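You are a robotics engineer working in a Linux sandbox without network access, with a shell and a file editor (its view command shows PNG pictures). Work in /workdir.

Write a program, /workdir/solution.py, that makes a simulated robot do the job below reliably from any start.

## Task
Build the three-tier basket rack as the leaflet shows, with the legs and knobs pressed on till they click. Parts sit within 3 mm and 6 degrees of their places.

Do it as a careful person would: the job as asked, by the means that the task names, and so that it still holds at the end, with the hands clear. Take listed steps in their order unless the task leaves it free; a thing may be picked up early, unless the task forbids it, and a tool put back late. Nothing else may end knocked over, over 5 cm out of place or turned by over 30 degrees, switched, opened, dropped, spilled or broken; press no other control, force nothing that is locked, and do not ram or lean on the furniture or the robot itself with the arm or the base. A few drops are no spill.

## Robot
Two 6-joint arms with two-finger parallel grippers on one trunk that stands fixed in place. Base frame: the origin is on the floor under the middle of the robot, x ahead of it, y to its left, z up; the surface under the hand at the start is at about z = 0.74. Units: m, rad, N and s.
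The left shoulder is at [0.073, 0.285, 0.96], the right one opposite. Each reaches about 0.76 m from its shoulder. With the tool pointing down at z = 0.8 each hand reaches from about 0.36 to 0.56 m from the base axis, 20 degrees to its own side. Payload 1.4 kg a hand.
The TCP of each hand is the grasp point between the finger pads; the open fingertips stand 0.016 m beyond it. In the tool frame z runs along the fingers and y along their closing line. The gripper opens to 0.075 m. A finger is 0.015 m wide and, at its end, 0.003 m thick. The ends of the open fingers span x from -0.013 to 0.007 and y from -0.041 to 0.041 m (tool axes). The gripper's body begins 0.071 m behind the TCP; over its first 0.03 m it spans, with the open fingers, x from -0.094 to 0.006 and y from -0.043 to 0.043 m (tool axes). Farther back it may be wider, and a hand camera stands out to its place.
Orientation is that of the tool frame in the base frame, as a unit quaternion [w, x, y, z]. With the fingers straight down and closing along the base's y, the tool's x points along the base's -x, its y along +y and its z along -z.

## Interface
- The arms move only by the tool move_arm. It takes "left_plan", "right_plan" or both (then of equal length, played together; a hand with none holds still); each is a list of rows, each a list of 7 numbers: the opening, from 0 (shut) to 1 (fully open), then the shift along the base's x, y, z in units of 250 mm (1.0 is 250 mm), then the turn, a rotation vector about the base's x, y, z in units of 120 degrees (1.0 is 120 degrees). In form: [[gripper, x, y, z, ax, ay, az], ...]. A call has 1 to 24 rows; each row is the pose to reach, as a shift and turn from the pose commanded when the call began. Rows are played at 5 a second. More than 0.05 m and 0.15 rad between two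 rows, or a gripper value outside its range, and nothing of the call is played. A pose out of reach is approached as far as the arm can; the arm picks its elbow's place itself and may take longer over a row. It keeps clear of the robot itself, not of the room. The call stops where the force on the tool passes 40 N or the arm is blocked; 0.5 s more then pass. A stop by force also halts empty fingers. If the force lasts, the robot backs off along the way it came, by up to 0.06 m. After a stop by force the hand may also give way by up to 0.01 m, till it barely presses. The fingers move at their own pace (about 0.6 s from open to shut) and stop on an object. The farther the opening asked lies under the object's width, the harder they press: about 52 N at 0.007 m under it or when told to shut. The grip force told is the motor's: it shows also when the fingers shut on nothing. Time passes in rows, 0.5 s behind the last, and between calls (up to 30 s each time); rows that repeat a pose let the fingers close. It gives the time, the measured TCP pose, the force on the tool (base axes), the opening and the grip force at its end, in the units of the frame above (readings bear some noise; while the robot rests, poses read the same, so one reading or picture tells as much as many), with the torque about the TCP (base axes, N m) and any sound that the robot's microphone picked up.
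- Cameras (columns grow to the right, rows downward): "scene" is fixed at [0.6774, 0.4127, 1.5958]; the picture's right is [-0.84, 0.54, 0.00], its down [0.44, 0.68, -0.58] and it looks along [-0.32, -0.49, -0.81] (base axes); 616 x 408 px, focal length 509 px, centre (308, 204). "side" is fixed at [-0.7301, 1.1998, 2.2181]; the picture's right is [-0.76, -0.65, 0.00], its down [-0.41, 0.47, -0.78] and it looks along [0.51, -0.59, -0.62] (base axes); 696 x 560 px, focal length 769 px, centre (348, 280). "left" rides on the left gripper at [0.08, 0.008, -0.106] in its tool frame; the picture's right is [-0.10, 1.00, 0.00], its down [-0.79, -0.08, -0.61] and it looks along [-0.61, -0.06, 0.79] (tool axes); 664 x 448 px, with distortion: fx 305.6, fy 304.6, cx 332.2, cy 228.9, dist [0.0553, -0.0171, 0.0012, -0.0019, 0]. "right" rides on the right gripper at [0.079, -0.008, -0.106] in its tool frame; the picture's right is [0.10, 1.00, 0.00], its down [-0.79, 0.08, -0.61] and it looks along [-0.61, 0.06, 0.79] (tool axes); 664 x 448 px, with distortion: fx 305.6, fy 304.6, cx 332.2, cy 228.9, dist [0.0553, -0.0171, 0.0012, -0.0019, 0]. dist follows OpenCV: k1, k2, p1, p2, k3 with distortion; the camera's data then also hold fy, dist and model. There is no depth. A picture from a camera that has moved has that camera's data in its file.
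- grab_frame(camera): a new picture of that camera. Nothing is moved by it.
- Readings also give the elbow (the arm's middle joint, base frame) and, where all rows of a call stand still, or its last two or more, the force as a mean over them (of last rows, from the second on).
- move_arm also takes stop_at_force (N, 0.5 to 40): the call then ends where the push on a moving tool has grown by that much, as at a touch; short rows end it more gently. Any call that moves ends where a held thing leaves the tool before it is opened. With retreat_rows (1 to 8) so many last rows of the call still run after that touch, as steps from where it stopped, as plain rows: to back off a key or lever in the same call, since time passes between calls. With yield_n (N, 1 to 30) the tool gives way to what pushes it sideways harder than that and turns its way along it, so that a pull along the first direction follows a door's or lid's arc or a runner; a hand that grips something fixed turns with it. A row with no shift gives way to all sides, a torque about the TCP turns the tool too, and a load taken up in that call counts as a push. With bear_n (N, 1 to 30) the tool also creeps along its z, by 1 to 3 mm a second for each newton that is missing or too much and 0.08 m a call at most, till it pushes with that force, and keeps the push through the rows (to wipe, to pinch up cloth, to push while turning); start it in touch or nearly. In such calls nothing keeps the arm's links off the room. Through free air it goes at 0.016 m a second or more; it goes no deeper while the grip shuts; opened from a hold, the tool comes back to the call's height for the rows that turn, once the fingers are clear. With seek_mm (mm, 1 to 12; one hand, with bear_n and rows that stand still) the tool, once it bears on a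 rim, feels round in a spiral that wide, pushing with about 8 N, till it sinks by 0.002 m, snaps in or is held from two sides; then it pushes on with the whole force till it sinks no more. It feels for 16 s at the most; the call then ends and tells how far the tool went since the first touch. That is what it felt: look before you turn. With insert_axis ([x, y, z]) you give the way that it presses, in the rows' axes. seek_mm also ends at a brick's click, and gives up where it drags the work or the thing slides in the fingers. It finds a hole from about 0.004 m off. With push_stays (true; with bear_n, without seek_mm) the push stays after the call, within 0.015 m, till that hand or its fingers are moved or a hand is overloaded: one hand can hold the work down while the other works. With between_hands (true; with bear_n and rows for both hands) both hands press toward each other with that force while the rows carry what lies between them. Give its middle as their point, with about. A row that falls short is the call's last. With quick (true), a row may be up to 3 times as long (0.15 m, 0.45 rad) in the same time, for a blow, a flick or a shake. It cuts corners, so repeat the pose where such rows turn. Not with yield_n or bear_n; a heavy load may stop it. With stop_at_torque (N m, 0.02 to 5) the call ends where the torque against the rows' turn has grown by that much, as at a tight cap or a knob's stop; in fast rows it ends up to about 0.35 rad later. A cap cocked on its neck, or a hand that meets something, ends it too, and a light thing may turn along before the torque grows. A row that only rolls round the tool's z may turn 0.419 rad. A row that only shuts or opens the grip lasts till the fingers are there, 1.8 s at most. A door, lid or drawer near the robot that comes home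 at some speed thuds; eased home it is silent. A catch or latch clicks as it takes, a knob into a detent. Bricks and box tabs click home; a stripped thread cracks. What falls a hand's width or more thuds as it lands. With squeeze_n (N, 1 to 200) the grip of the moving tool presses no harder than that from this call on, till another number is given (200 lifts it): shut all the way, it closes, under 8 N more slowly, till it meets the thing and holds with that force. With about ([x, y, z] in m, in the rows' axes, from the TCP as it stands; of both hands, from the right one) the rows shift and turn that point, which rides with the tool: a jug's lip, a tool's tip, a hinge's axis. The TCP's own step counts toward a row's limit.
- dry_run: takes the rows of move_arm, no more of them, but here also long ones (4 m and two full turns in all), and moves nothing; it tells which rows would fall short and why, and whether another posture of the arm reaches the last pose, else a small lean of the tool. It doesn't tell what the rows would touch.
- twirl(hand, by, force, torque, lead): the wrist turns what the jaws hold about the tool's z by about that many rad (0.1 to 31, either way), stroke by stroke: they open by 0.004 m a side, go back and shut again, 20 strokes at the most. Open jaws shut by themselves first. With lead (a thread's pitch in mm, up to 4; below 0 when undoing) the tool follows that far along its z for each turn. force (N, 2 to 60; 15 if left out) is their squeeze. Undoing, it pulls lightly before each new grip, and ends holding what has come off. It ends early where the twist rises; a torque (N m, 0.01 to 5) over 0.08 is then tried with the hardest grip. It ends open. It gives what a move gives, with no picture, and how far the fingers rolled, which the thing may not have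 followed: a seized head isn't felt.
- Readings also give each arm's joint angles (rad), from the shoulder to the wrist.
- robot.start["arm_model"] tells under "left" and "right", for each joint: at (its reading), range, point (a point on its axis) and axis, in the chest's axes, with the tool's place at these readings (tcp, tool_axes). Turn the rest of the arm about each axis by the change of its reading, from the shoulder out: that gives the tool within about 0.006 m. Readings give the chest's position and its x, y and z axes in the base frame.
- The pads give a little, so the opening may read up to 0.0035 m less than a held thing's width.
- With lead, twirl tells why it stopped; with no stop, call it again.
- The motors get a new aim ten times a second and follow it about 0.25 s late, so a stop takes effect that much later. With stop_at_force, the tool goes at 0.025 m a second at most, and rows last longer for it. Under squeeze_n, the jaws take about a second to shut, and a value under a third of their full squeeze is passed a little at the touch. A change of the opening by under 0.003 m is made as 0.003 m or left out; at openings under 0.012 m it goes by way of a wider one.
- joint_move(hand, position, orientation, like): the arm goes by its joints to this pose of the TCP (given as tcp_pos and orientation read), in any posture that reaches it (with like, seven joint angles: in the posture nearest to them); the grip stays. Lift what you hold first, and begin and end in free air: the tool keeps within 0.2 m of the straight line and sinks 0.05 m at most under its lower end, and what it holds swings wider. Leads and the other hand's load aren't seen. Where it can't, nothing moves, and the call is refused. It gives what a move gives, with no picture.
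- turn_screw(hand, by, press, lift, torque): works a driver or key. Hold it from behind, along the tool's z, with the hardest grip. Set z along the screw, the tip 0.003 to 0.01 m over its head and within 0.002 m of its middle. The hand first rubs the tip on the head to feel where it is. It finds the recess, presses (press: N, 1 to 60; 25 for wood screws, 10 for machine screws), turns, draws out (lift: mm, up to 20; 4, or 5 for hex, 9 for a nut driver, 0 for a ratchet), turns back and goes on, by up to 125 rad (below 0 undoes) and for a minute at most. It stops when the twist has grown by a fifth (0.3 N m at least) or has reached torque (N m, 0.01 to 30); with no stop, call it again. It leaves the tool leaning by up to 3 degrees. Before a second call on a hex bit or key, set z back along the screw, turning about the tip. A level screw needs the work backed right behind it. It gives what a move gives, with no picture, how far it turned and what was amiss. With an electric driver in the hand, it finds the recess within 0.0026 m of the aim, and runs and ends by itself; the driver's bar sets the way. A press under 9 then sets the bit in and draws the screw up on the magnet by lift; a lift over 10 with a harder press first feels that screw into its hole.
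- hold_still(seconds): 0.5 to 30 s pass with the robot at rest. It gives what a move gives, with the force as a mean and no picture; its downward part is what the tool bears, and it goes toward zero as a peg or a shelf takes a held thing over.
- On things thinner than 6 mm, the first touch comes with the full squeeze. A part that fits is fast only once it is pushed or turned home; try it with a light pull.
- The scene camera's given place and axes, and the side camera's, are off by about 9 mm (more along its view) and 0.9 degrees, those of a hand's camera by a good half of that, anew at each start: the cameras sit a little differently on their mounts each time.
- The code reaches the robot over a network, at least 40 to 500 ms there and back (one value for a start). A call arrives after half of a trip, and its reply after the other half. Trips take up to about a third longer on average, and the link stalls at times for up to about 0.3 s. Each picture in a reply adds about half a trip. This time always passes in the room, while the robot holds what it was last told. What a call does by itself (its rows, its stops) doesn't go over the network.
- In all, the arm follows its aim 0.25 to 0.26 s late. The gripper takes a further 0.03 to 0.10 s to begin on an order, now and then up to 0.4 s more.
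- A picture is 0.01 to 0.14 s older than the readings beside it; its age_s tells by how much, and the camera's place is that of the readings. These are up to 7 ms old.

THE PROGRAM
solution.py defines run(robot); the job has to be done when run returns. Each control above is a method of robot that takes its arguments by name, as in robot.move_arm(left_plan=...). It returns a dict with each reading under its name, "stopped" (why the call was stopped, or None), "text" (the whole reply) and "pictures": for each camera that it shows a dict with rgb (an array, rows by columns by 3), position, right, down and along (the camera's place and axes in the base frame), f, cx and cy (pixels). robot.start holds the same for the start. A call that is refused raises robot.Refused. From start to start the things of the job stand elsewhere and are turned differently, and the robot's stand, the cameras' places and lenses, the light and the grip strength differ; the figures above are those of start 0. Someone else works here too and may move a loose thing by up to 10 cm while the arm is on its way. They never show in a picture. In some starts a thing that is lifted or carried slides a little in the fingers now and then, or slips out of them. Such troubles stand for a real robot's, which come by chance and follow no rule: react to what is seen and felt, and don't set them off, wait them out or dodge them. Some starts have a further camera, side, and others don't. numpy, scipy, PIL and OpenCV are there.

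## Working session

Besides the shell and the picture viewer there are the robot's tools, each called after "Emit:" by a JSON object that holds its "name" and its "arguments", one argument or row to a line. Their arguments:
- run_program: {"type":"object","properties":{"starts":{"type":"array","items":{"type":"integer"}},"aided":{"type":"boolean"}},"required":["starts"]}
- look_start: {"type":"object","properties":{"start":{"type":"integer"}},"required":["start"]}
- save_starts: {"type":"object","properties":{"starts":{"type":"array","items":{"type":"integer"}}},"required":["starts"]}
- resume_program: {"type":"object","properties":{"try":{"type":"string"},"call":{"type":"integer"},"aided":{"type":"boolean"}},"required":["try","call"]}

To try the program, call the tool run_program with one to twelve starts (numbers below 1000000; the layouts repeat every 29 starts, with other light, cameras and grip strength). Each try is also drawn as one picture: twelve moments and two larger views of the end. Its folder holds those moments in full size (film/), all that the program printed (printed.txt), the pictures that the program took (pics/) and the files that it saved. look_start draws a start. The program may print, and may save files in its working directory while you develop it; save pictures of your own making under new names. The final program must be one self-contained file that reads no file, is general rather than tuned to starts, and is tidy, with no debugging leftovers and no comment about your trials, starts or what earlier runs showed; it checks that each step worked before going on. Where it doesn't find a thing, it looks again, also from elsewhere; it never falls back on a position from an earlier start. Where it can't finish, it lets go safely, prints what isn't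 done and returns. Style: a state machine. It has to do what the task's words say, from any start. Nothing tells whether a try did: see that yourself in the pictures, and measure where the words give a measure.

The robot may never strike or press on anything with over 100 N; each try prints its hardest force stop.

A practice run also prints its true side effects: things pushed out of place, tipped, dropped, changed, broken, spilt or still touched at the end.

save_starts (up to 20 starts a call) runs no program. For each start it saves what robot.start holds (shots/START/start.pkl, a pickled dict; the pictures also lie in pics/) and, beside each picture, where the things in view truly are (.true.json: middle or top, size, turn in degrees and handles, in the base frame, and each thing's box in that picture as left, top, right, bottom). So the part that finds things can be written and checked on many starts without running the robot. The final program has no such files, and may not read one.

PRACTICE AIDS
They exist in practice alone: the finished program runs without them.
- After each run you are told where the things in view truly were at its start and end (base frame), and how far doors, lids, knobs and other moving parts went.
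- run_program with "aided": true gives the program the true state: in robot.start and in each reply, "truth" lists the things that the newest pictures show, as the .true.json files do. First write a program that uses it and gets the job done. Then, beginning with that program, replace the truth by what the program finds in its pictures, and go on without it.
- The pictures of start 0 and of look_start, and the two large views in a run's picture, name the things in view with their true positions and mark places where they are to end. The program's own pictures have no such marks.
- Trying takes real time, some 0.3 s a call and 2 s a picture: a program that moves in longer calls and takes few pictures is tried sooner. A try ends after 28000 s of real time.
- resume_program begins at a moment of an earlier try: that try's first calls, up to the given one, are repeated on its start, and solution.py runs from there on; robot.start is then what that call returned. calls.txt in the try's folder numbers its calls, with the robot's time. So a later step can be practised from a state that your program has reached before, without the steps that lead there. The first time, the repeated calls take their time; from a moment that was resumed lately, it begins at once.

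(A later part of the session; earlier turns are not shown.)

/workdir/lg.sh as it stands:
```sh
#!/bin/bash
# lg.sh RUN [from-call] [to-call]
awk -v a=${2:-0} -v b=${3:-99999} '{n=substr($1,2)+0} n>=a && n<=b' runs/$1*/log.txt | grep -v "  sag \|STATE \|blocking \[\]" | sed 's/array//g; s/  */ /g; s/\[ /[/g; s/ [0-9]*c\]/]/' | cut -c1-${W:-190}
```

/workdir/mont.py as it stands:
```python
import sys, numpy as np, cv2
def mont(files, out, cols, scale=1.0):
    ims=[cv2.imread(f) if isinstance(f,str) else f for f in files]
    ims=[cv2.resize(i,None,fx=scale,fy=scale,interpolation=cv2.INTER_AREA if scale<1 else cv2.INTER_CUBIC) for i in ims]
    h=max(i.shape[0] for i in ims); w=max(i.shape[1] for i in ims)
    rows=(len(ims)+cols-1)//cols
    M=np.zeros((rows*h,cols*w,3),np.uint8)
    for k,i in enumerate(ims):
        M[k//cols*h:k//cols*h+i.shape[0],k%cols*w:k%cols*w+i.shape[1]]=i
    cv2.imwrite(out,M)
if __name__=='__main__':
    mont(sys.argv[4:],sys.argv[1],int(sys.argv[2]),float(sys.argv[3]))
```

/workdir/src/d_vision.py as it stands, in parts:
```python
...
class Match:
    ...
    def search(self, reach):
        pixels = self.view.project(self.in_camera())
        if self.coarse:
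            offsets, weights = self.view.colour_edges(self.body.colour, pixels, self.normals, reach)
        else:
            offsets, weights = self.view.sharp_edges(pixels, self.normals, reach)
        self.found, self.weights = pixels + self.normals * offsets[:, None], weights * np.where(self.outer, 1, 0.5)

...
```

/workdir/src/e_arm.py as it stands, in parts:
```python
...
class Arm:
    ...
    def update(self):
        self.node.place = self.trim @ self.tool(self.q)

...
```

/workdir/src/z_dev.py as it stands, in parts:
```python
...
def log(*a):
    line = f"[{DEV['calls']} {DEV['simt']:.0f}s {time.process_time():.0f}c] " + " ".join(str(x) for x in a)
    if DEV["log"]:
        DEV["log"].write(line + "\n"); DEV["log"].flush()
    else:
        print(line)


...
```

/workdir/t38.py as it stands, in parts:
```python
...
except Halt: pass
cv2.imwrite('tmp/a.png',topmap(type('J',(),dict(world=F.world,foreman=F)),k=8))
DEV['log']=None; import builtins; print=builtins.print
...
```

```bash
cd /workdir && W=190 ./lg.sh 033_start181 316 400
```

```text
[316 721s] pass fit [-3.74 4.55 1.91 0.01 -0.02 0.01] shown 0.89 score 0.53 edges 0.70
[317 724s] at grasp [-1.4 -1.23 -0.91 -0.09 0. -0.04]
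[318 725s] closed 18.700000000000003 20.0
[324 738s] held leg shown 0.71 score 0.31 edges 0.73 [-1.06 0.37 0.7 -0.62 3.48 0.42]
[324 738s] turned shown 0.74 score 0.32 edges 0.53
[324 738s] rack shown 0.19 score 0.92 edges 0.87 [([2.26, 2.13, 0. , 0. , 0. , -0.29]), ([-0.57, -0.53, -1.3 , -0.07, 0.03, -0.02]), ([-0.05, 0.07, 0.14, 0.04, 0.1 , -0.01])]
[326 742s] held leg shown 0.72 score 0.25 edges 0.68 [-0.46 0.13 0.43 0.04 1.05 -0.07]
[326 742s] turned shown 0.68 score 0.29 edges 0.55
[326 742s] rack shown 0.18 score 0.92 edges 0.86 [([0.33, 0.06, 0. , 0. , 0. , 0.03]), ([-0.08, -0.01, -0.5 , 0.02, -0. , -0.01]), ([0. , 0.01, 0.06, 0.01, 0.02, 0. ])]
[326 742s] aligned [0.08 0.36 -0.59 -0.78 0.68 -0.01]
[327 745s] down 0.0 [9.29 5.61 15.38 1.64 -2.52 0.02] [1.8 1. 6.4]
[328 748s] nudged [8.87 6.09 15.79 1.72 -2.54 0.02] [1.8 1.6 3.4]
[329 750s] wiggled [2.07 0.68 12.55 0.8 -1.35 0.01] [1.5 -0.3 -0.1]
[331 753s] rack shown 0.19 score 0.87 edges 0.84 [([0.22, 3.58, 0. , -0. , 0. , -2.17]), ([-0.05, -0.89, -1.32, 0.03, -0.13, 0.07]), ([-0.1 , 0.02, 0.15, -0.09, 0.01, -0.05])]
[331 753s] seen [-2.91 -1.64 4.74 0.8 -1.2 0.01]
[332 757s] pressed 19 0 [-2.41 -2.36 4.6 0.93 -1.43 0.01]
[333 761s] pressed 23 0 [-3.48 -1.16 3.81 1.02 -1.5 0.01]
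[334 763s] TEXT stopped in row 11 (right hand): the arm was blocked; the commanded pose is now the measured one
[335 766s] PRINT the right arm was stopped: stopped in row 11 (right hand): the arm was blocked; the commanded pose is now the measured one
[335 766s] PLAN white leg r c0.0 at[502. 17. 947.] tilt42 -> SEAT r c1.4 at[512. 26. 934.] tilt43 grasp [-7. -1. 51.] [0.68 -0.01 -0.73]
[340 778s] held leg shown 0.70 score 0.29 edges 0.74 [0.22 -0.03 -0.36 0.11 0.39 -0.09]
[340 778s] turned shown 0.74 score 0.28 edges 0.51
[340 778s] rack shown 0.14 score 0.92 edges 0.86 [([-3.18, -4.96, -0. , 0. , -0. , 1. ]), ([0.8 , 1.24, 1.1 , -0.01, -0.02, -0. ]), ([0.12, -0.11, -0.12, 0.02, 0.03, 0.02])]
[342 782s] held leg shown 0.70 score 0.26 edges 0.69 [0.29 -0.05 -0.28 -0.01 -0.41 0.02]
[342 782s] turned shown 0.64 score 0.32 edges 0.61
[342 782s] rack shown 0.20 score 0.94 edges 0.90 [([0.24, 0.04, -0. , -0. , -0. , -0.1 ]), ([-0.06, -0.01, 0.12, 0.01, 0.02, -0. ]), ([-0. , 0.01, -0.01, 0.01, -0.02, -0. ])]
[342 782s] aligned [-1.5 -0.75 1.67 -0.35 0.24 -0. ]
[344 785s] held leg shown 0.70 score 0.29 edges 0.75 [0.38 0.01 -0.35 -0.08 -0.72 0.07]
[344 785s] turned shown 0.65 score 0.33 edges 0.64
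[344 785s] rack shown 0.19 score 0.92 edges 0.87 [([0.23, 0.29, 0. , 0. , -0. , 0.09]), ([-0.06, -0.07, -0.25, -0. , 0.01, -0. ]), ([-0.01, 0.01, 0.03, 0.01, 0.01, 0. ])]
[344 785s] aligned [-0.52 0.19 1.48 0.25 -0.29 0. ]
[345 788s] down 0.0 [1. 1.04 5.21 0.3 -0.43 0. ] [0.5 0.9 2. ]
[346 790s] nudged [0.89 1.34 5.31 0.3 -0.43 0. ] [1. 1.1 0.9]
[347 790s] rack shown 0.21 score 0.89 edges 0.85 [([0.9 , 2.72, 0. , -0. , 0. , -1.31]), ([-0.22, -0.68, -1.12, 0.05, -0.08, 0.03]), ([-0.07, 0.04, 0.12, -0.07, -0.02, -0.03])]
[347 790s] seen [-3.42 -1.76 4.7 0.38 -0.6 0. ]
[348 794s] pressed 19 0 [-3.95 -1.23 4. 0.42 -0.7 0. ]
[349 798s] pressed 23 0 [-3.4 -2.88 3.91 0.38 -0.6 0. ]
[350 802s] pressed 27 0 [-4.03 -1.56 3.9 0.38 -0.71 0. ]
[351 805s] TEXT stopped in row 12 (right hand): the arm was blocked; the commanded pose is now the measured one
[352 808s] PRINT the right arm was stopped: stopped in row 12 (right hand): the arm was blocked; the commanded pose is now the measured one
[352 808s] PLAN white leg r c0.0 at[501. 16. 944.] tilt42 -> SEAT r c2.4 at[511. 24. 934.] tilt44 grasp [-7. -1. 50.] [0.7 -0.01 -0.71]
[357 820s] held leg shown 0.70 score 0.28 edges 0.74 [0.24 -0.05 -0.36 0.03 0.37 -0. ]
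[357 820s] turned shown 0.72 score 0.29 edges 0.55
[357 820s] rack shown 0.11 score 0.89 edges 0.81 [([-6.5 , -8.6 , -0. , 0. , -0. , 1.33]), ([1.63, 2.15, 2.27, 0.01, -0.06, 0.01]), ([0.2 , -0.22, -0.25, -0. , 0.01, 0.03])]
[359 824s] held leg shown 0.70 score 0.26 edges 0.71 [0.59 -0.03 -0.53 0.03 -1.24 -0.02]
[359 824s] turned shown 0.64 score 0.31 edges 0.62
[359 824s] rack shown 0.20 score 0.92 edges 0.86 [([0.39, -0.04, 0. , -0. , 0. , 0.07]), ([-0.1 , 0.01, -0.19, 0.02, 0.01, -0.01]), ([0. , 0.01, 0.02, 0. , -0.01, 0. ])]
[359 824s] aligned [2.03 1.76 -0.08 0.57 -0.79 0. ]
[361 827s] held leg shown 0.70 score 0.24 edges 0.67 [-0.3 -0.01 0.28 0.04 0.36 -0.05]
[361 827s] turned shown 0.65 score 0.27 edges 0.51
[361 827s] rack shown 0.18 score 0.92 edges 0.87 [([-0.05, -0.13, 0. , 0. , -0. , 0.08]), ([0.01, 0.03, -0.08, 0. , 0.01, -0. ]), ([0. , -0. , 0.01, 0.01, 0. , 0. ])]
[361 827s] aligned [2.43 1.88 -0.24 -0.06 0.14 -0. ]
[363 830s] held leg shown 0.70 score 0.27 edges 0.73 [1.1 -0.05 -0.99 -0.13 -1.61 0.16]
[363 830s] turned shown 0.64 score 0.35 edges 0.71
[363 830s] rack shown 0.19 score 0.94 edges 0.90 [([0.22, 0.46, 0. , 0. , -0. , 0.01]), ([-0.05, -0.12, -0.08, -0.02, 0.01, -0. ]), ([-0.01, 0.01, 0.01, 0.01, 0.01, 0. ])]
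[363 830s] aligned [-0.04 0.01 0.1 1.06 -0.51 0. ]
[364 833s] down 0.0 [5.63 4.2 15.25 1.31 -1.87 0.01] [-0.3 -0.3 6.4]
[365 836s] nudged [5.83 3.62 15.67 1.37 -1.96 0.01] [-4.4 -3.2 1.2]
[366 838s] wiggled [5.24 2.8 16.17 1.33 -1.98 0.01] [1. 2.1 0.3]
[367 841s] wiggled [3.6 2. 15.5 0.3 -0.5 0. ] [-2.9 -1.8 -0.3]
[368 843s] wiggled [4.22 -0.23 15.43 0.78 -0.65 0. ] [-0.4 0.4 0.9]
[369 846s] wiggled [1.48 2.51 15.57 0.57 -1. 0. ] [-1.6 -1.2 0.2]
[370 846s] rack shown 0.19 score 0.93 edges 0.89 [([0.23, 3.02, 0. , -0. , 0. , -1.13]), ([-0.06, -0.75, -0.82, 0. , -0.06, 0.04]), ([-0.08, 0.02, 0.09, -0.04, 0. , -0.03])]
[370 846s] seen [-0.99 -0.59 14.84 0.61 -1.13 0. ]
[372 849s] held leg shown 0.70 score 0.25 edges 0.71 [0.2 -0.02 -0.16 0. -0.48 0.01]
[372 849s] turned shown 0.70 score 0.24 edges 0.53
[372 849s] rack shown 0.17 score 0.95 edges 0.91 [([0.11, -0.48, 0. , -0. , -0. , -0.01]), ([-0.03, 0.12, -0.22, 0.04, 0.01, -0. ]), ([0.01, 0. , 0.02, 0.01, -0.01, -0. ])]
[374 852s] held leg shown 0.70 score 0.26 edges 0.68 [-0.3 0.02 0.27 0.08 0.61 -0.1 ]
[374 852s] turned shown 0.64 score 0.35 edges 0.67
[374 852s] rack shown 0.19 score 0.94 edges 0.89 [([0.46, -0.35, -0. , 0. , -0. , -0.3 ]), ([-0.12, 0.09, 0.29, -0.07, 0.03, -0. ]), ([0.01, 0.01, -0.03, 0.02, 0.05, -0.01])]
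[374 852s] aligned [-3.14 -1.36 -2.24 -0.77 0.76 -0. ]
[376 855s] held leg shown 0.70 score 0.25 edges 0.70 [-0.32 0.01 0.27 0.04 0.22 -0.05]
[376 855s] turned shown 0.63 score 0.32 edges 0.63
[376 855s] rack shown 0.20 score 0.92 edges 0.86 [([0.41, -0.08, -0. , -0. , 0. , -0.02]), ([-0.1 , 0.02, 0.08, 0.02, -0. , -0.01]), ([0. , 0.01, -0.01, -0.02, -0.02, -0. ])]
[376 855s] aligned [0.01 0.31 -2.15 -0.38 0.5 -0. ]
[377 858s] down 0.0 [-1.33 -1.44 4.71 0.1 -0.15 0. ] [3. 1.6 5.1]
[378 860s] nudged [-1.39 -1. 4.87 0.28 -0.35 0. ] [-2.5 -1.4 0.3]
[379 860s] rack shown 0.20 score 0.91 edges 0.86 [([0.82, 0.68, 0. , -0. , 0. , -0.44]), ([-0.2 , -0.17, -0.31, 0.07, -0.04, 0. ]), ([-0.02, 0.03, 0.03, -0.05, -0.05, -0.01])]
[379 860s] seen [-3.44 -1.68 4.82 0.41 -0.45 0. ]
[380 864s] pressed 19 0 [-3.56 -1.46 4.03 0.45 -0.55 0. ]
[381 868s] pressed 23 0 [-3.26 -1.91 3.84 0.51 -0.42 0. ]
[382 872s] pressed 27 0 [-4.22 -0.56 3.27 0.69 -0.62 0. ]
[383 875s] TEXT stopped in row 12 (right hand): the arm was blocked; the commanded pose is now the measured one
[384 878s] PRINT the right arm was stopped: stopped in row 12 (right hand): the arm was blocked; the commanded pose is now the measured one
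[384 878s] aside leg inf
[384 878s] PLAN white leg r c0.0 at[495. 9. 945.] tilt43 -> spot r c0.6 at[428. -335. 790.] tilt46 grasp [-7. -1. 50.] [0.72 -0.01 -0.7 ]
[389 893s] held leg shown 0.70 score 0.50 edges 0.68 [0.38 -0.03 -0.6 0.23 0.74 -0.23]
[389 893s] turned shown 0.70 score 0.45 edges 0.60
[391 897s] laid [1.57 0.43 0.04 0.08 -0.09 0. ]
[394 900s] focus leg shown 1.00 score 0.61 edges 0.69 [-0.13 0.11 -0. 0. -0. 0. ] [0. -0. 0.49 -0.03 0.09 -0. ]
[394 900s] aside knob 4.927968373927259
[394 900s] PLAN black knob r c1.0 at[365. -187. 759.] tilt36 -> spot r c0.9 at[462. 148. 759.] tilt36 grasp [-8. 0. 19.] [0.59 0. -0.81]
[397 912s] focus knob shown 1.00 score 0.75 edges 0.82 [7.78 5.18 -0. -0. 0. 2.01] [-0. -0. 2.03 0.06 0.02 -0. ]
[397 912s] PRINT there is no room to grip the knob that way
[397 912s] missing [('leg', 'white')]
[400 922s] missing [('leg', 'white')]
```

```bash
cd /workdir && python3 - <<'EOF'
import cv2,glob,numpy as np
ims=[]
for d in sorted(glob.glob('runs/033_start*')):
    f=sorted(glob.glob(d+'/film/11_*.png'))[0]; im=cv2.imread(f); h,w=im.shape[:2]
    im=cv2.resize(im,(480,int(480*h/w))); cv2.putText(im,d[-3:],(5,20),0,.7,(0,0,255),2); ims.append(im)
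print(h,w)
cv2.imwrite('tmp/a.png',np.vstack([np.hstack(ims[k:k+4]) for k in (0,4,8)]))
EOF
```

```text
400 640
```

View /workdir/tmp/a.png

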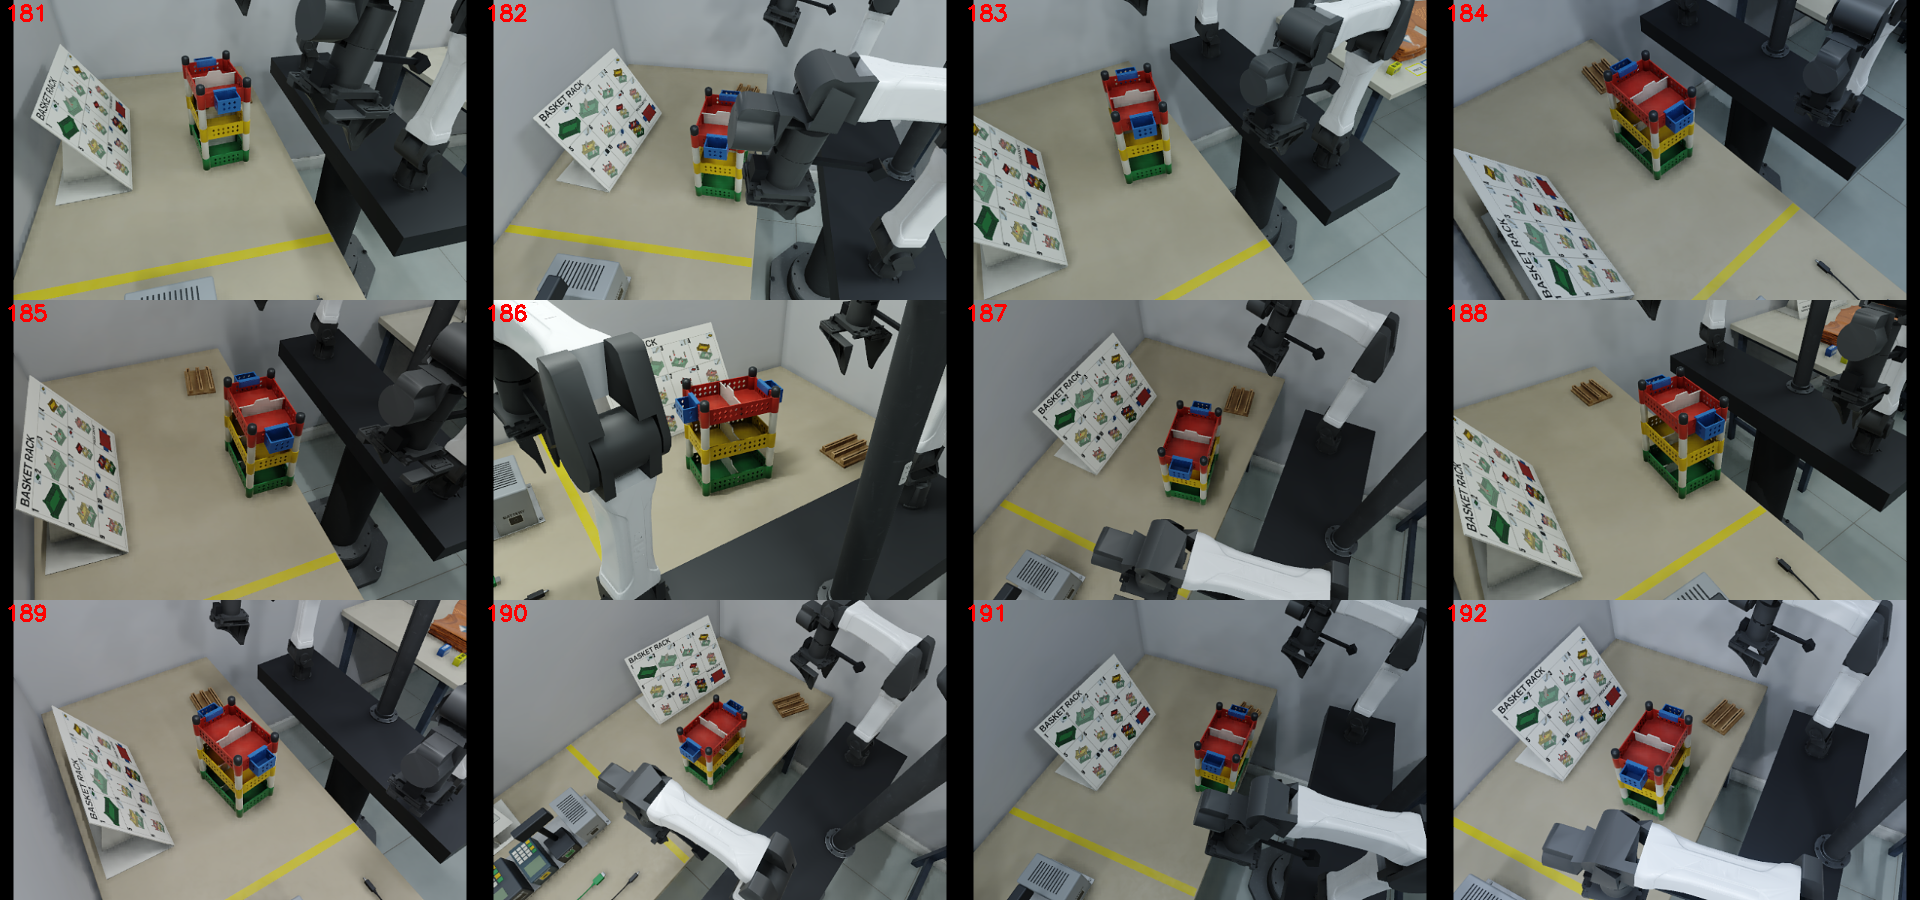

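```bash
cd /workdir && tail -n +70 dv.py; ls runs/033_start181/dev | grep -E 'v03(1|2|3|4|7|8|9)' | tr '\n' ' '; python3 - <<'EOF'
import cv2,glob,numpy as np
ims=[]
for c in (313,316,326,331,379,394):
    f=sorted(glob.glob(f'runs/033_start181/dev/v{c:04d}_*.jpg'))
    if not f: print('none',c); continue
    im=cv2.imread(f[0])[100:600,200:850]; cv2.putText(im,str(c),(5,20),0,.7,(0,0,255),2); ims.append(im)
while len(ims)<6: ims.append(ims[0]*0)
cv2.imwrite('tmp/a.png',np.vstack([np.hstack(ims[k:k+3]) for k in (0,3)]))
EOF
W=190 ./lg.sh 033_start181 304 316
```

```text
    job.text=DEV['log'].getvalue() if quiet else ''; DEV['log']=None
    return job,views,err
def crop(v,bodies,centre,others=(),half=60,size=200,text=''):
    u=v.project(apply(inv(v.world()),centre)); s=size/2/half
    M=np.array([[s,0,size/2-s*u[0]],[0,s,size/2-s*u[1]]]); im=cv2.warpAffine(v.rgb[...,::-1].astype(np.uint8),M,(size,size),flags=cv2.INTER_CUBIC)
    for b in bodies:
        for p in v.outline(b,list(others))[1][::2]: cv2.circle(im,tuple(int(x*16) for x in M@[*p,1]),9,(255,0,255),-1,cv2.LINE_AA,4)
    cv2.putText(im,text,(2,11),0,.38,(0,0,255),1,cv2.LINE_AA); return im
def sheet(ims,cols=6,path='/workdir/tmp/a.png'):
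    ims=list(ims)+[np.zeros_like(ims[0])]*(-len(ims)%cols)
    cv2.imwrite(path,np.vstack([np.hstack(ims[k:k+cols]) for k in range(0,len(ims),cols)]))
v0313_64.jpg v0316_65.jpg v0324_66.jpg v0326_67.jpg v0331_68.jpg v0340_69.jpg v0342_70.jpg v0344_71.jpg v0347_72.jpg v0370_77.jpg v0372_78.jpg v0374_79.jpg v0376_80.jpg v0379_81.jpg v0394_82.jpg v0397_83.jpg [304 688s] PLAN white leg l c0.6 at[287. 217. 760.] tilt0 -> pass l c0.2 at[363. 65. 834.] tilt47 r c0.4 at[335. 54. 843.] tilt44 -> SEAT r c0.4 at[507. 25. 933.] tilt36 grasp [10. 0. 21.] [
[308 702s] focus leg shown 1.00 score 0.99 edges 0.97 [0.12 -1.53 -0. 0. 0. -0.31] [0. -0. 0.2 -0.05 -0.04 -0. ]
[308 702s] restance [0.2 -1.45 0. -0. 0. -0.31]
[309 705s] at grasp [-0.14 0.43 0.53 -0.18 -0.32 0.07]
[310 706s] closed 18.700000000000003 20.0
[313 712s] held leg shown 0.73 score 0.75 edges 0.68 [-0.26 -0.04 1.13 0.03 -0.83 0.15]
[313 712s] turned shown 0.72 score 0.60 edges 0.52
[316 721s] pass fit [-3.74 4.55 1.91 0.01 -0.02 0.01] shown 0.89 score 0.53 edges 0.70
```

View /workdir/tmp/a.png

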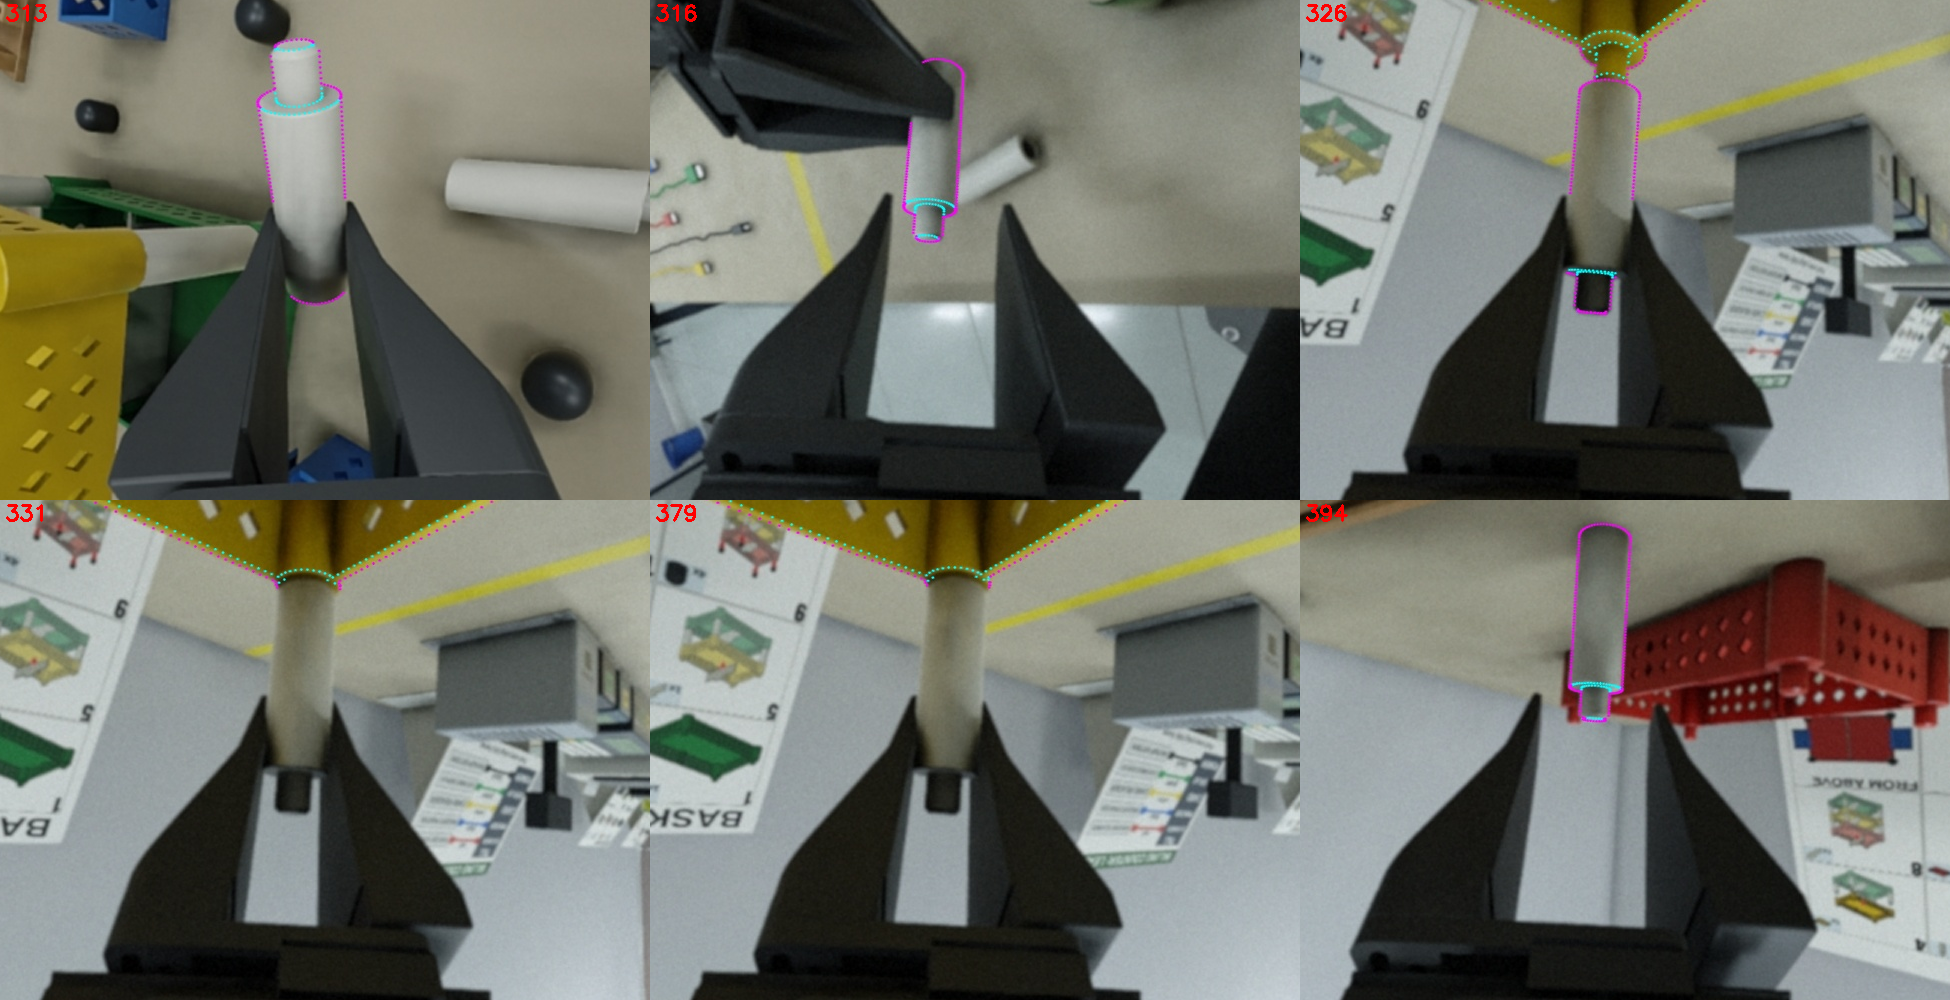

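```bash
cd /workdir && python3 - <<'EOF'
import glob,re,collections,numpy as np
rows=[]
for d in sorted(glob.glob('runs/03[0-3]_start*')):
    kind=None;seen=None;cur=None
    for l in open(d+'/log.txt'):
        m=re.search(r'PLAN \w+ (\w+) .*SEAT (\w) c[\d.]+ at\[.*?\] tilt(\d+) grasp \[(.*?)\]',l)
        if m: kind=m[1];tilt=int(m[3]);gz=float(m[4].split()[2]); pas='pass' in l
        m=re.search(r'\] seen \[(.*)\]',l)
        if m: seen=np.array(m[1].split(),float); cur=None
        m=re.search(r'\[(\d+) .*pressed (\d+) (\d+) \[(.*)\]',l)
        if m:
            if cur is None: cur=dict(run=d[5:],call=int(m[1]),kind=kind,tilt=tilt,gz=gz,pas=pas,seen=seen); rows.append(cur)
            cur.update(force=int(m[2]),click=int(m[3]),after=np.array(m[4].split(),float))
for k in('leg','knob'):
    R=[r for r in rows if r['kind']==k]
    print(k,len(R),collections.Counter((r['force'],r['click']>0) for r in R))
    lat=np.array([np.hypot(*r['seen'][:2]) for r in R]); print(' lateral pct',np.percentile(lat,[50,75,90,97,100]).round(1),'z',np.percentile([r['seen'][2] for r in R],[3,25,50,75,97]))
    for r in R:
        if r['force']>19 or not r['click'] or np.hypot(*r['seen'][:2])>3: print('  ',r['run'],r['call'],'tilt',r['tilt'],'gz',r['gz'],'P'*r['pas'],r['force'],r['click'],r['seen'],r['after'][:3])
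EOF
```

```text
leg 388 Counter({(19, True): 334, (23, True): 47, (27, False): 4, (27, True): 1, (19, False): 1, (23, False): 1})
 lateral pct [0.9 1.4 2.3 3.1 8.2] z [0.5061 1.42   1.77   2.06   3.2739]
   030_start116 320 tilt 63 gz 21.0  27 1 [ 3.61 -2.04  2.34 -0.04 -0.34  0.  ] [ 3.07 -2.91  0.33]
   030_start116 339 tilt 63 gz 21.0  23 1 [ 0.6   0.15  1.76 -0.04 -0.43  0.  ] [-0.13 -0.73  0.03]
   030_start117 272 tilt 63 gz 32.0  23 1 [ 0.08  0.47  2.07  0.34  0.01 -0.  ] [-1.42  0.31  0.62]
   030_start118 178 tilt 18 gz 21.0 P 23 1 [ 0.39  0.05  1.5  -0.   -0.16 -0.  ] [ 0.82 -0.63  0.36]
   030_start120 296 tilt 63 gz 52.0  23 1 [-1.06  0.7   2.27 -0.18 -0.15  0.  ] [-0.89  2.    0.12]
   030_start120 318 tilt 54 gz 54.0  23 1 [ 1.33 -0.74  1.11 -0.35 -0.18  0.  ] [ 1.21  0.95 -0.17]
   030_start120 391 tilt 18 gz 21.0 P 23 1 [ 1.47  1.65 -0.22  0.17 -0.11 -0.  ] [ 1.53  0.56 -1.64]
   030_start122 154 tilt 63 gz 43.0  23 1 [ 0.66 -0.62  1.6   0.02 -0.29 -0.  ] [-0.59 -1.22  0.14]
   030_start122 195 tilt 63 gz 32.0  23 1 [ 0.48  0.71  1.68  0.27 -0.39 -0.  ] [ 0.57 -0.44  0.14]
   030_start123 97 tilt 63 gz 43.0  23 1 [ 0.82 -0.77  1.81 -0.2  -0.34 -0.  ] [0.61 0.46 0.36]
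   030_start124 280 tilt 63 gz 13.0  27 0 [ 2.97 -3.65  3.   -0.27 -0.02  0.  ] [ 5.22 -4.04  3.37]
   030_start137 159 tilt 63 gz 43.0  23 1 [ 0.6  -0.9   1.82 -0.24 -0.32  0.  ] [0.24 0.61 0.42]
   031_start119 124 tilt 63 gz 52.0  23 1 [ 1.08 -0.2   1.75 -0.13 -0.52  0.  ] [-0.97 -0.15 -0.15]
   031_start125 213 tilt 63 gz 43.0  23 1 [ 2.09 -1.21  1.64  0.01 -0.35 -0.  ] [ 1.96 -0.38 -0.19]
   031_start125 236 tilt 54 gz 54.0  23 1 [-0.28  0.77  2.13 -0.06 -0.18 -0.  ] [-0.55  1.61  0.65]
   031_start125 259 tilt 63 gz 52.0  19 0 [ 0.64  1.29  1.58  0.09 -0.02 -0.  ] [-0.33  1.41  1.27]
   031_start130 368 tilt 63 gz 43.0  23 1 [ 1.2   0.42  1.7   0.23 -0.23 -0.  ] [0.05 0.97 0.29]
   031_start131 169 tilt 63 gz 43.0  23 1 [ 0.95 -0.57  1.74  0.15 -0.04  0.  ] [-0.65 -0.4   0.3 ]
   031_start131 298 tilt 63 gz 32.0  23 1 [ 1.31  0.44  2.04  0.13 -0.42 -0.  ] [ 0.68 -0.69  0.48]
   031_start131 320 tilt 63 gz 13.0  19 1 [ 2.1  -2.98  2.05 -0.32 -0.36  0.  ] [ 2.06 -2.04  0.34]
   031_start132 193 tilt 54 gz 45.0  23 1 [ 1.07 -0.19  1.61 -0.13  0.19  0.  ] [1.22 0.31 0.71]
   031_start132 320 tilt 18 gz 21.0 P 23 1 [0.83 0.2  1.31 0.   0.07 0.  ] [0.04 1.41 0.13]
   031_start132 387 tilt 63 gz 13.0  23 1 [1.52 1.9  1.72 0.51 0.01 0.  ] [0.45 1.6  0.44]
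   031_start134 216 tilt 63 gz 43.0  23 1 [ 0.25 -0.21  1.96  0.06 -0.49 -0.  ] [-0.97  0.66  0.12]
   031_start134 236 tilt 54 gz 54.0  23 1 [ 0.13  0.19  2.06 -0.08 -0.1  -0.  ] [-1.27  1.68  0.3 ]
   031_start134 273 tilt 63 gz 32.0  23 1 [ 0.34  0.65  1.87  0.3  -0.21 -0.  ] [-0.29 -0.55  0.28]
   031_start138 208 tilt 63 gz 21.0  23 1 [-0.14  0.07  2.09 -0.19  0.15 -0.  ] [-1.33  1.24  0.14]
   031_start144 160 tilt 63 gz 52.0  23 1 [ 1.78 -1.46  1.22 -0.14 -0.33 -0.  ] [ 0.33 -1.67 -0.32]
   032_start146 364 tilt 63 gz 43.0  23 1 [ 1.19  0.51  1.69  0.06 -0.46 -0.  ] [0.65 0.48 0.28]
   032_start154 198 tilt 18 gz 22.0 P 23 1 [ 1.41  0.26  0.76  0.04 -0.07 -0.  ] [-0.74 -0.18 -0.75]
   032_start154 216 tilt 63 gz 43.0  23 1 [ 0.66 -0.05  1.75 -0.05 -0.27 -0.  ] [-0.17  0.75  0.  ]
   032_start154 264 tilt 18 gz 21.0 P 23 1 [ 0.86  0.91  1.51  0.04 -0.18 -0.  ] [-0.28 -0.74 -0.38]
   032_start156 496 tilt 63 gz 52.0  19 1 [ 3.25  1.94  1.41  0.17 -0.39  0.  ] [ 3.21  2.32 -0.08]
   032_start157 216 tilt 54 gz 54.0  23 1 [ 0.34  0.34  1.85 -0.75 -0.32 -0.  ] [0.45 0.59 0.16]
   032_start157 290 tilt 63 gz 52.0  19 1 [ 2.79 -2.24  1.33 -0.21 -0.09 -0.  ] [ 1.9  -2.05 -0.43]
   032_start157 337 tilt 63 gz 13.0  19 1 [ 1.57 -3.21  1.94 -0.45 -0.27 -0.  ] [ 1.61 -3.25  0.12]
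   032_start159 224 tilt 63 gz 52.0  23 1 [ 1.67  0.51  1.42  0.03 -0.17 -0.  ] [ 0.52  1.13 -0.  ]
   032_start161 262 tilt 18 gz 8.0 P 23 1 [ 0.84  0.19  1.03 -0.39  0.45 -0.  ] [-2.83 -0.13 -0.43]
   032_start161 311 tilt 18 gz 21.0 P 23 1 [ 0.93  1.03  0.69 -0.11 -0.07 -0.  ] [-0.06  0.07 -0.86]
   032_start163 237 tilt 63 gz 52.0  23 1 [ 0.55 -0.18  1.72 -0.03 -0.36 -0.  ] [-1.53 -0.54  0.36]
   032_start163 259 tilt 54 gz 54.0  23 1 [ 0.59 -0.18  1.97  0.08 -0.05  0.  ] [-0.22  1.77  0.73]
   032_start163 281 tilt 63 gz 43.0  23 1 [ 0.23 -0.42  1.74  0.16 -0.09  0.  ] [-1.68 -0.54  0.12]
   032_start163 305 tilt 54 gz 54.0  23 1 [ 0.22  0.54  1.88 -0.02  0.06  0.  ] [ 0.7  -1.41  0.12]
   032_start163 486 tilt 63 gz 52.0  23 1 [ 1.02 -1.28  1.74  0.03 -0.01 -0.  ] [ 0.88  0.02 -0.53]
   032_start164 202 tilt 63 gz 32.0  23 1 [-0.32 -0.49  1.98 -0.21 -0.14 -0.  ] [-1.36  0.22  0.66]
   032_start164 302 tilt 63 gz 32.0  23 1 [-0.56  0.2   1.97  0.2  -0.03  0.  ] [-1.97  0.05  0.65]
   032_start165 267 tilt 63 gz 52.0  23 1 [ 0.84 -0.52  1.63 -0.27 -0.17 -0.  ] [ 0.56  1.69 -0.01]
   032_start165 459 tilt 63 gz 43.0  23 1 [ 0.76 -0.01  1.77 -0.13 -0.43 -0.  ] [ 0.21 -0.06  0.16]
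   033_start181 172 tilt 63 gz 52.0  23 1 [-0.32  0.59  1.99 -0.17 -0.1   0.  ] [-0.67  1.25  0.73]
   033_start181 332 tilt 36 gz 21.0 P 23 0 [-2.91 -1.64  4.74  0.8  -1.2   0.01] [-3.48 -1.16  3.81]
   033_start181 348 tilt 43 gz 51.0  27 0 [-3.42 -1.76  4.7   0.38 -0.6   0.  ] [-4.03 -1.56  3.9 ]
   033_start181 380 tilt 44 gz 50.0  27 0 [-3.44 -1.68  4.82  0.41 -0.45  0.  ] [-4.22 -0.56  3.27]
   033_start181 503 tilt 63 gz 43.0  23 1 [ 1.69 -1.02  1.58 -0.04  0.02  0.  ] [ 1.41 -1.58  0.26]
   033_start182 272 tilt 63 gz 21.0  19 1 [ 6.38 -0.49  1.16  0.11 -0.41  0.  ] [ 6.81 -1.29 -0.18]
   033_start184 184 tilt 54 gz 45.0  23 1 [-0.46  0.92  2.1  -0.14 -0.22  0.  ] [-1.45  1.84  0.11]
   033_start186 216 tilt 54 gz 54.0  23 1 [ 0.12 -0.42  2.1  -0.13  0.1   0.  ] [0.44 0.84 0.62]
   033_start187 256 tilt 54 gz 54.0  23 1 [ 0.2   0.36  2.06 -0.14 -0.15  0.  ] [1.   1.84 0.51]
   033_start188 388 tilt 63 gz 43.0  19 1 [ 3.92  7.16  0.84  0.06 -0.03 -0.  ] [ 3.74  6.56 -1.11]
   033_start189 203 tilt 63 gz 13.0  19 1 [ 2.19 -2.67  1.68 -0.28 -0.32  0.  ] [ 1.3  -3.29  0.72]
   033_start191 335 tilt 63 gz 52.0  23 1 [ 0.32  0.24  1.91 -0.06  0.09  0.  ] [-0.6  -0.06 -0.  ]
   033_start191 371 tilt 45 gz 15.0 P 27 0 [-0.83 -0.05  2.08 -0.05 -0.13  0.  ] [-1.81  0.9   1.16]
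knob 184 Counter({(19, True): 179, (27, True): 3, (23, True): 2})
 lateral pct [1.  1.8 2.7 3.3 4.2] z [-0.1412  1.325   1.77    2.1225  2.9514]
   030_start117 543 tilt 45 gz 18.0  19 1 [ 2.62  2.02  1.46  0.35 -0.22  0.  ] [ 2.68  1.43 -0.13]
   030_start129 521 tilt 27 gz 20.0  19 1 [ 2.57  1.85 -0.08  0.23 -0.43 -0.  ] [ 2.56  2.45 -1.78]
   031_start132 456 tilt 27 gz 20.0  23 1 [ 0.42 -0.04  2.86 -0.02 -0.09 -0.  ] [-0.47  0.13  1.27]
   031_start133 577 tilt 27 gz 20.0  27 1 [ 0.45  0.74  2.33  0.24 -0.43 -0.  ] [1.11 0.04 0.25]
   031_start134 552 tilt 27 gz 20.0  27 1 [ 0.13  0.32  4.68  0.26 -0.6  -0.  ] [0.11 0.01 1.14]
   032_start146 531 tilt 27 gz 20.0  23 1 [ 0.04  0.07  2.64 -0.03 -0.1  -0.  ] [-0.77 -1.08  0.76]
   032_start153 629 tilt 27 gz 20.0  19 1 [ 3.13  1.53  0.14  0.11 -0.37 -0.  ] [ 3.15  2.47 -1.65]
   032_start156 697 tilt 36 gz 19.0  19 1 [ 1.92  2.55  0.69  0.24 -0.05 -0.  ] [ 1.28  3.14 -0.65]
   032_start165 671 tilt 36 gz 19.0  19 1 [ 2.31  2.98  1.26  0.73 -0.1   0.  ] [ 1.98  4.47 -0.55]
   033_start181 716 tilt 27 gz 20.0  19 1 [ 3.84  1.63 -0.24  0.38 -0.39  0.  ] [ 4.24  1.73 -1.95]
   033_start184 494 tilt 27 gz 20.0  19 1 [ 2.93  1.54 -0.46  0.35 -0.44  0.  ] [ 3.21  1.11 -1.88]
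   033_start188 557 tilt 27 gz 20.0  19 1 [ 3.71  1.68 -0.68  0.49 -0.46  0.  ] [ 3.38  3.12 -2.27]
   033_start191 573 tilt 27 gz 20.0  27 1 [ 1.42  1.14  1.65  0.42 -0.61 -0.  ] [ 1.72  1.51 -0.25]
   033_start192 572 tilt 27 gz 20.0  19 1 [ 3.02  1.89 -0.27  0.14 -0.49  0.  ] [ 3.66  1.81 -0.88]
```

```bash
cd /workdir && W=170 ./lg.sh 033_start181 418 426; echo; W=170 ./lg.sh 033_start181 463 483; echo; W=170 ./lg.sh 033_start181 718 737; echo; grep -h "homed" runs/033*/log.txt | wc -l;  grep -h -B1 -A1 "homed" runs/033*/log.txt | grep -v '^--' | sed 's/  */ /g' | cut -c1-90 | head -70
```

```text
[418 978s] PLAN white leg r c1.0 at[335. 78. 760.] tilt9 -> pass r c0.1 at[330. 78. 837.] tilt41 l c0.6 at[346. 116. 852.] tilt48 -> SEAT l c0.3 at[509. 23. 934.] tilt27 
[422 993s] focus leg shown 1.00 score 0.88 edges 0.76 [-0.63 1.74 0. 0. 0. -0.24] [-0. 0. -1.29 -0.01 0.06 0. ]
[422 993s] restance [-0.6 1.74 0. -0. -0. -0.24]
[423 997s] at grasp [11.4 -7.72 25.73 -2.02 -3.95 -0.78]
[423 997s] closed 36.0 20.0
[425 1000s] PRINT the fingers didn't get the leg
[425 1000s] missing [('leg', 'white'), ('knob', 'black')]

[463 1103s] focus leg shown 1.00 score 0.96 edges 0.92 [3.06 -0.57 0. 0. -0. 0.21] [-0. -0. -1.11 -0.26 0.19 -0. ]
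[463 1103s] aside knob 4.542162846683269
[463 1103s] PLAN black knob r c0.8 at[374. -189. 762.] tilt27 -> spot r c0.8 at[436. -306. 762.] tilt27 grasp [2. 0. 22.] [-0.45 0. -0.89]
[468 1118s] focus knob shown 1.00 score 0.66 edges 0.74 [-1.77 4.22 -0. -0. -0. 0. ] [0. -0. 1.35 -0.04 -0.02 -0. ]
[468 1118s] restance [-1.77 4.22 0. 0. 0. 0. ]
[469 1121s] at grasp [-0.7 -2.32 -0.62 -0.69 0.43 -0.36]
[470 1122s] closed 20.5 21.6
[473 1128s] held knob shown 0.61 score 0.97 edges 0.99 [1.9 0.09 -2.33 -0.33 -3.96 -0.18]
[475 1132s] laid [0.33 2.47 7.84 0.59 0.7 -0. ]
[476 1134s] PRINT something lies under the knob
[476 1134s] aside knob 4.422735656305972
[476 1134s] PLAN black knob r c0.0 at[436. -305. 776.] tilt31 -> spot r c1.4 at[426. -329. 758.] tilt31 grasp [4. -1. 18.] [-0.51 -0.01 -0.86]
[478 1139s] held knob shown 0.71 score 0.98 edges 1.00 [-0.26 0.05 0.37 -0.21 -0.91 -0.12]
[480 1143s] laid [1.95 0.44 5.87 0.11 -0.14 -0. ]
[483 1145s] focus knob shown 1.00 score 0.66 edges 0.72 [-0.79 1.59 -0. 0. -0. 0.01] [0. -0. 1.47 -0.05 0.04 0. ]
[483 1145s] PLAN white leg l c1.2 at[481. 199. 760.] tilt27 -> SEAT l c1.2 at[503. 27. 927.] tilt63 grasp [-11. 0. 43.] [0.89 0. -0.45]

[718 1636s] PLAN blue cup l c0.7 at[437. 215. 766.] tilt36 -> SEAT l c0.7 at[437. 48. 970.] tilt36 grasp [0. -6. 26.] [0. 0.59 -0.81]
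[722 1644s] focus cup shown 1.00 score 0.98 edges 0.97 [0.57 0.5 0. 0. -0. -0.63] [-0. -0. -0.76 -0.16 0.14 0. ]
[722 1644s] restance [0.51 0.53 0. -0. -0. -0.63]
[723 1647s] at grasp [8.04 -6.63 24.83 1.01 -1.63 -2.1 ]
[723 1647s] closed 73.80000000000001 58.0
[725 1650s] PRINT the fingers didn't get the cup
[725 1650s] PLAN blue cup l c1.1 at[315. -162. 767.] tilt36 -> SEAT l c0.8 at[433. 59. 971.] tilt36 grasp [3. -17. 27.] [-0.59 0. -0.81]
[729 1663s] focus cup shown 0.96 score 0.93 edges 0.89 [0.46 -3.31 0. 0. 0. -0.11] [-0. 0. -1.08 -0.01 -0.08 -0. ]
[729 1663s] PRINT there is no room to grip the cup that way
[729 1663s] PLAN blue cup l c1.7 at[438. 216. 766.] tilt36 -> SEAT l c0.7 at[437. 48. 970.] tilt36 grasp [0. -6. 26.] [0. 0.59 -0.81]
[729 1663s] clearing [0.01 -0.01 20.01]
[735 1678s] focus cup shown 1.00 score 0.99 edges 0.99 [11.57 15.26 0. 0. 0. -2.87] [-0. -0. -0.46 -0.28 0.13 0. ]
[735 1678s] restance [11.33 15.39 0. -0. 0. -2.87]
[737 1681s] focus cup shown 1.00 score 0.98 edges 0.97 [0.41 1.05 0. -0. -0. 0.2 ] [-0. -0. -0.29 0.09 0.01 -0. ]
[737 1681s] restance [0.43 1.04 0. -0. -0. 0.2 ]

71
[61 171s 62c] at grasp [ 1.6 2.56 6.98 0.64 -0.98 0.18]
[62 172s 62c] homed [ 2.14 2.47 6.24 0.39 -0.64 0.1 ]
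[63 173s 62c] homed [ 1.74 1.97 6.35 0.5 -0.63 0.14]
[64 174s 62c] homed [ 1.84 1.97 6.04 0.39 -0.64 0.1 ]
[65 176s 62c] closed 18.4 20.0
[452 1088s 209c] at grasp [ 3.5 -0.56 -1.8 -0.5 0.36 0.16]
[453 1089s 209c] homed [ 3.29 -0.37 -2.01 -0.14 0.06 0.11]
[454 1090s 209c] homed [ 3.28 -0.18 -0.3 -0.23 0.14 0.1 ]
[455 1091s 209c] closed 18.700000000000003 20.0
[487 1160s 220c] at grasp [ 4.31 -1.24 -0.91 -0.03 -0.64 0.39]
[488 1161s 220c] homed [ 2.91 -0.14 -0.16 -0.05 -0.4 0.25]
[489 1162s 220c] closed 18.700000000000003 20.0
[510 1212s 228c] at grasp [ 4.64 -0.99 -0.38 -0.26 0.22 -0.18]
[511 1213s 228c] homed [ 4.01 -1.18 -1.65 -0.47 -0.07 0.24]
[512 1214s 228c] homed [ 3.9 -1.4 0.24 -0.23 -0.24 -0.03]
[513 1215s 228c] homed [ 6.72 -2.59 4.11 -0.51 -1.09 -0.02]
[514 1216s 228c] closed 57.2 58.0
[678 1560s 260c] at grasp [ 3.98 -0.75 -0.75 -0.52 0.26 -0.09]
[679 1561s 260c] homed [ 3.07 -0.57 -0.87 -0.34 0.18 0.11]
[680 1562s 260c] closed 20.9 21.6
[738 1684s 268c] at grasp [ 3.5 -1.92 -1.05 -0.32 -0.51 -0.08]
[739 1685s 268c] homed [-0.86 -0.44 -2.05 0.04 0.23 0.03]
[740 1687s 268c] closed 57.2 58.0
[160 478s 109c] at grasp [ 2.38 0.09 3.97 0.37 -0.48 0.12]
[161 479s 109c] homed [ 1.09 0.06 0.88 0.23 -0.41 -0.04]
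[162 481s 109c] closed 18.599999999999998 20.0
[70 197s 44c] at grasp [ 3.82 3.55 7.28 0.44 -0.9 -0.06]
[71 198s 44c] homed [ 0.83 1.49 -0.92 -0.01 -0.26 0.03]
[72 200s 44c] closed 18.700000000000003 20.0
[77 198s 60c] at grasp [ 2.59 -0.11 7.29 0.44 -0.45 0.09]
[78 198s 60c] homed [ 0.23 -0.06 2.08 0.31 -0.23 0.18]
[79 200s 60c] closed 20.7 21.6
[430 956s 155c] at grasp [-1.67 -0.24 -3.11 0.05 -0.04 0.02]
[431 957s 155c] homed [-0.9 2.01 -1.39 0.01 0.08 0.13]
[432 958s 155c] closed 57.1 58.0
[540 1185s 179c] at grasp [-2.22 0.17 2.87 0.24 0.05 -0.09]
[541 1186s 179c] homed [-1. -0.43 2.1 0.24 0.05 -0.09]
[542 1188s 179c] closed 57.5 58.0
[62 163s 45c] at grasp [ 1.04 1.1 3.46 0.15 -0.55 0.07]
[63 164s 45c] homed [ 0.19 0.39 1.8 0.1 -0.2 0.07]
[64 165s 45c] closed 18.5 20.0
[141 351s 73c] at grasp [-1.24 -1.18 -4.43 -0.05 0.08 -0.03]
[142 352s 73c] homed [-0.54 -0.84 -1.44 -0.1 0.18 -0.01]
[143 354s 73c] closed 57.1 58.0
[313 727s 115c] at grasp [ 1.43 -0.86 3.9 0.1 -0.37 -0.11]
[314 728s 115c] homed [ 0.92 0.14 2.4 0.06 -0.36 -0. ]
[315 730s 115c] closed 2.4 3.0
[531 1197s 162c] at grasp [ 0.2 -1.34 4.77 -0.36 -0.58 -0.1 ]
[532 1198s 162c] homed [ 0.42 -0.85 4.46 -0.3 -0.44 -0.08]
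[533 1199s 162c] homed [-0.03 -0.35 0.34 0.2 -0.14 -0.09]
[534 1201s 162c] closed 20.6 21.6
[30 106s 36c] at grasp [-1.53 -0.63 -3.32 -0.01 0.12 0.04]
[31 107s 36c] homed [-0.43 0.58 -0.43 0.07 0.04 0.04]
[32 108s 36c] closed 18.599999999999998 20.0
[151 442s 104c] at grasp [-1.7 -1.19 -5.01 0.27 0.12 0.07]
[152 443s 104c] homed [-1.07 -0.16 0.87 0.15 0.05 0.13]
[153 445s 104c] closed 2.1 3.0
[58 193s 50c] at grasp [ 1.4 1.32 3.02 0.28 -0.15 -0.11]
[59 194s 50c] homed [-1.07 -1.15 -2.35 -0.13 0.07 -0.04]
[60 196s 50c] closed 18.599999999999998 20.0
[32 100s 33c] at grasp [-2.22 1.8 -3. 0.21 0.28 -0.17]
[33 101s 33c] homed [-1.73 0.7 -1.25 0.09 -0.06 -0.18]
[34 103s 33c] closed 18.700000000000003 20.0
[363 875s 130c] at grasp [ 2.29 0.03 2.84 0.03 -0.59 0.08]
[364 876s 130c] homed [-0.03 0.3 -1.66 0.08 -0.13 0.18]
[365 878s 130c] closed 2.6 3.0
[75 202s 56c] at grasp [ 3.29 1.43 -3.27 -0.19 -1.04 0.28]
[76 204s 56c] homed [ 1.41 1.03 -1.14 0.17 -0.54 0.04]
[77 205s 56c] closed 18.599999999999998 20.0
[144 375s 86c] at grasp [ 2.97 1.59 -5.57 0.42 -0.21 0.19]
```

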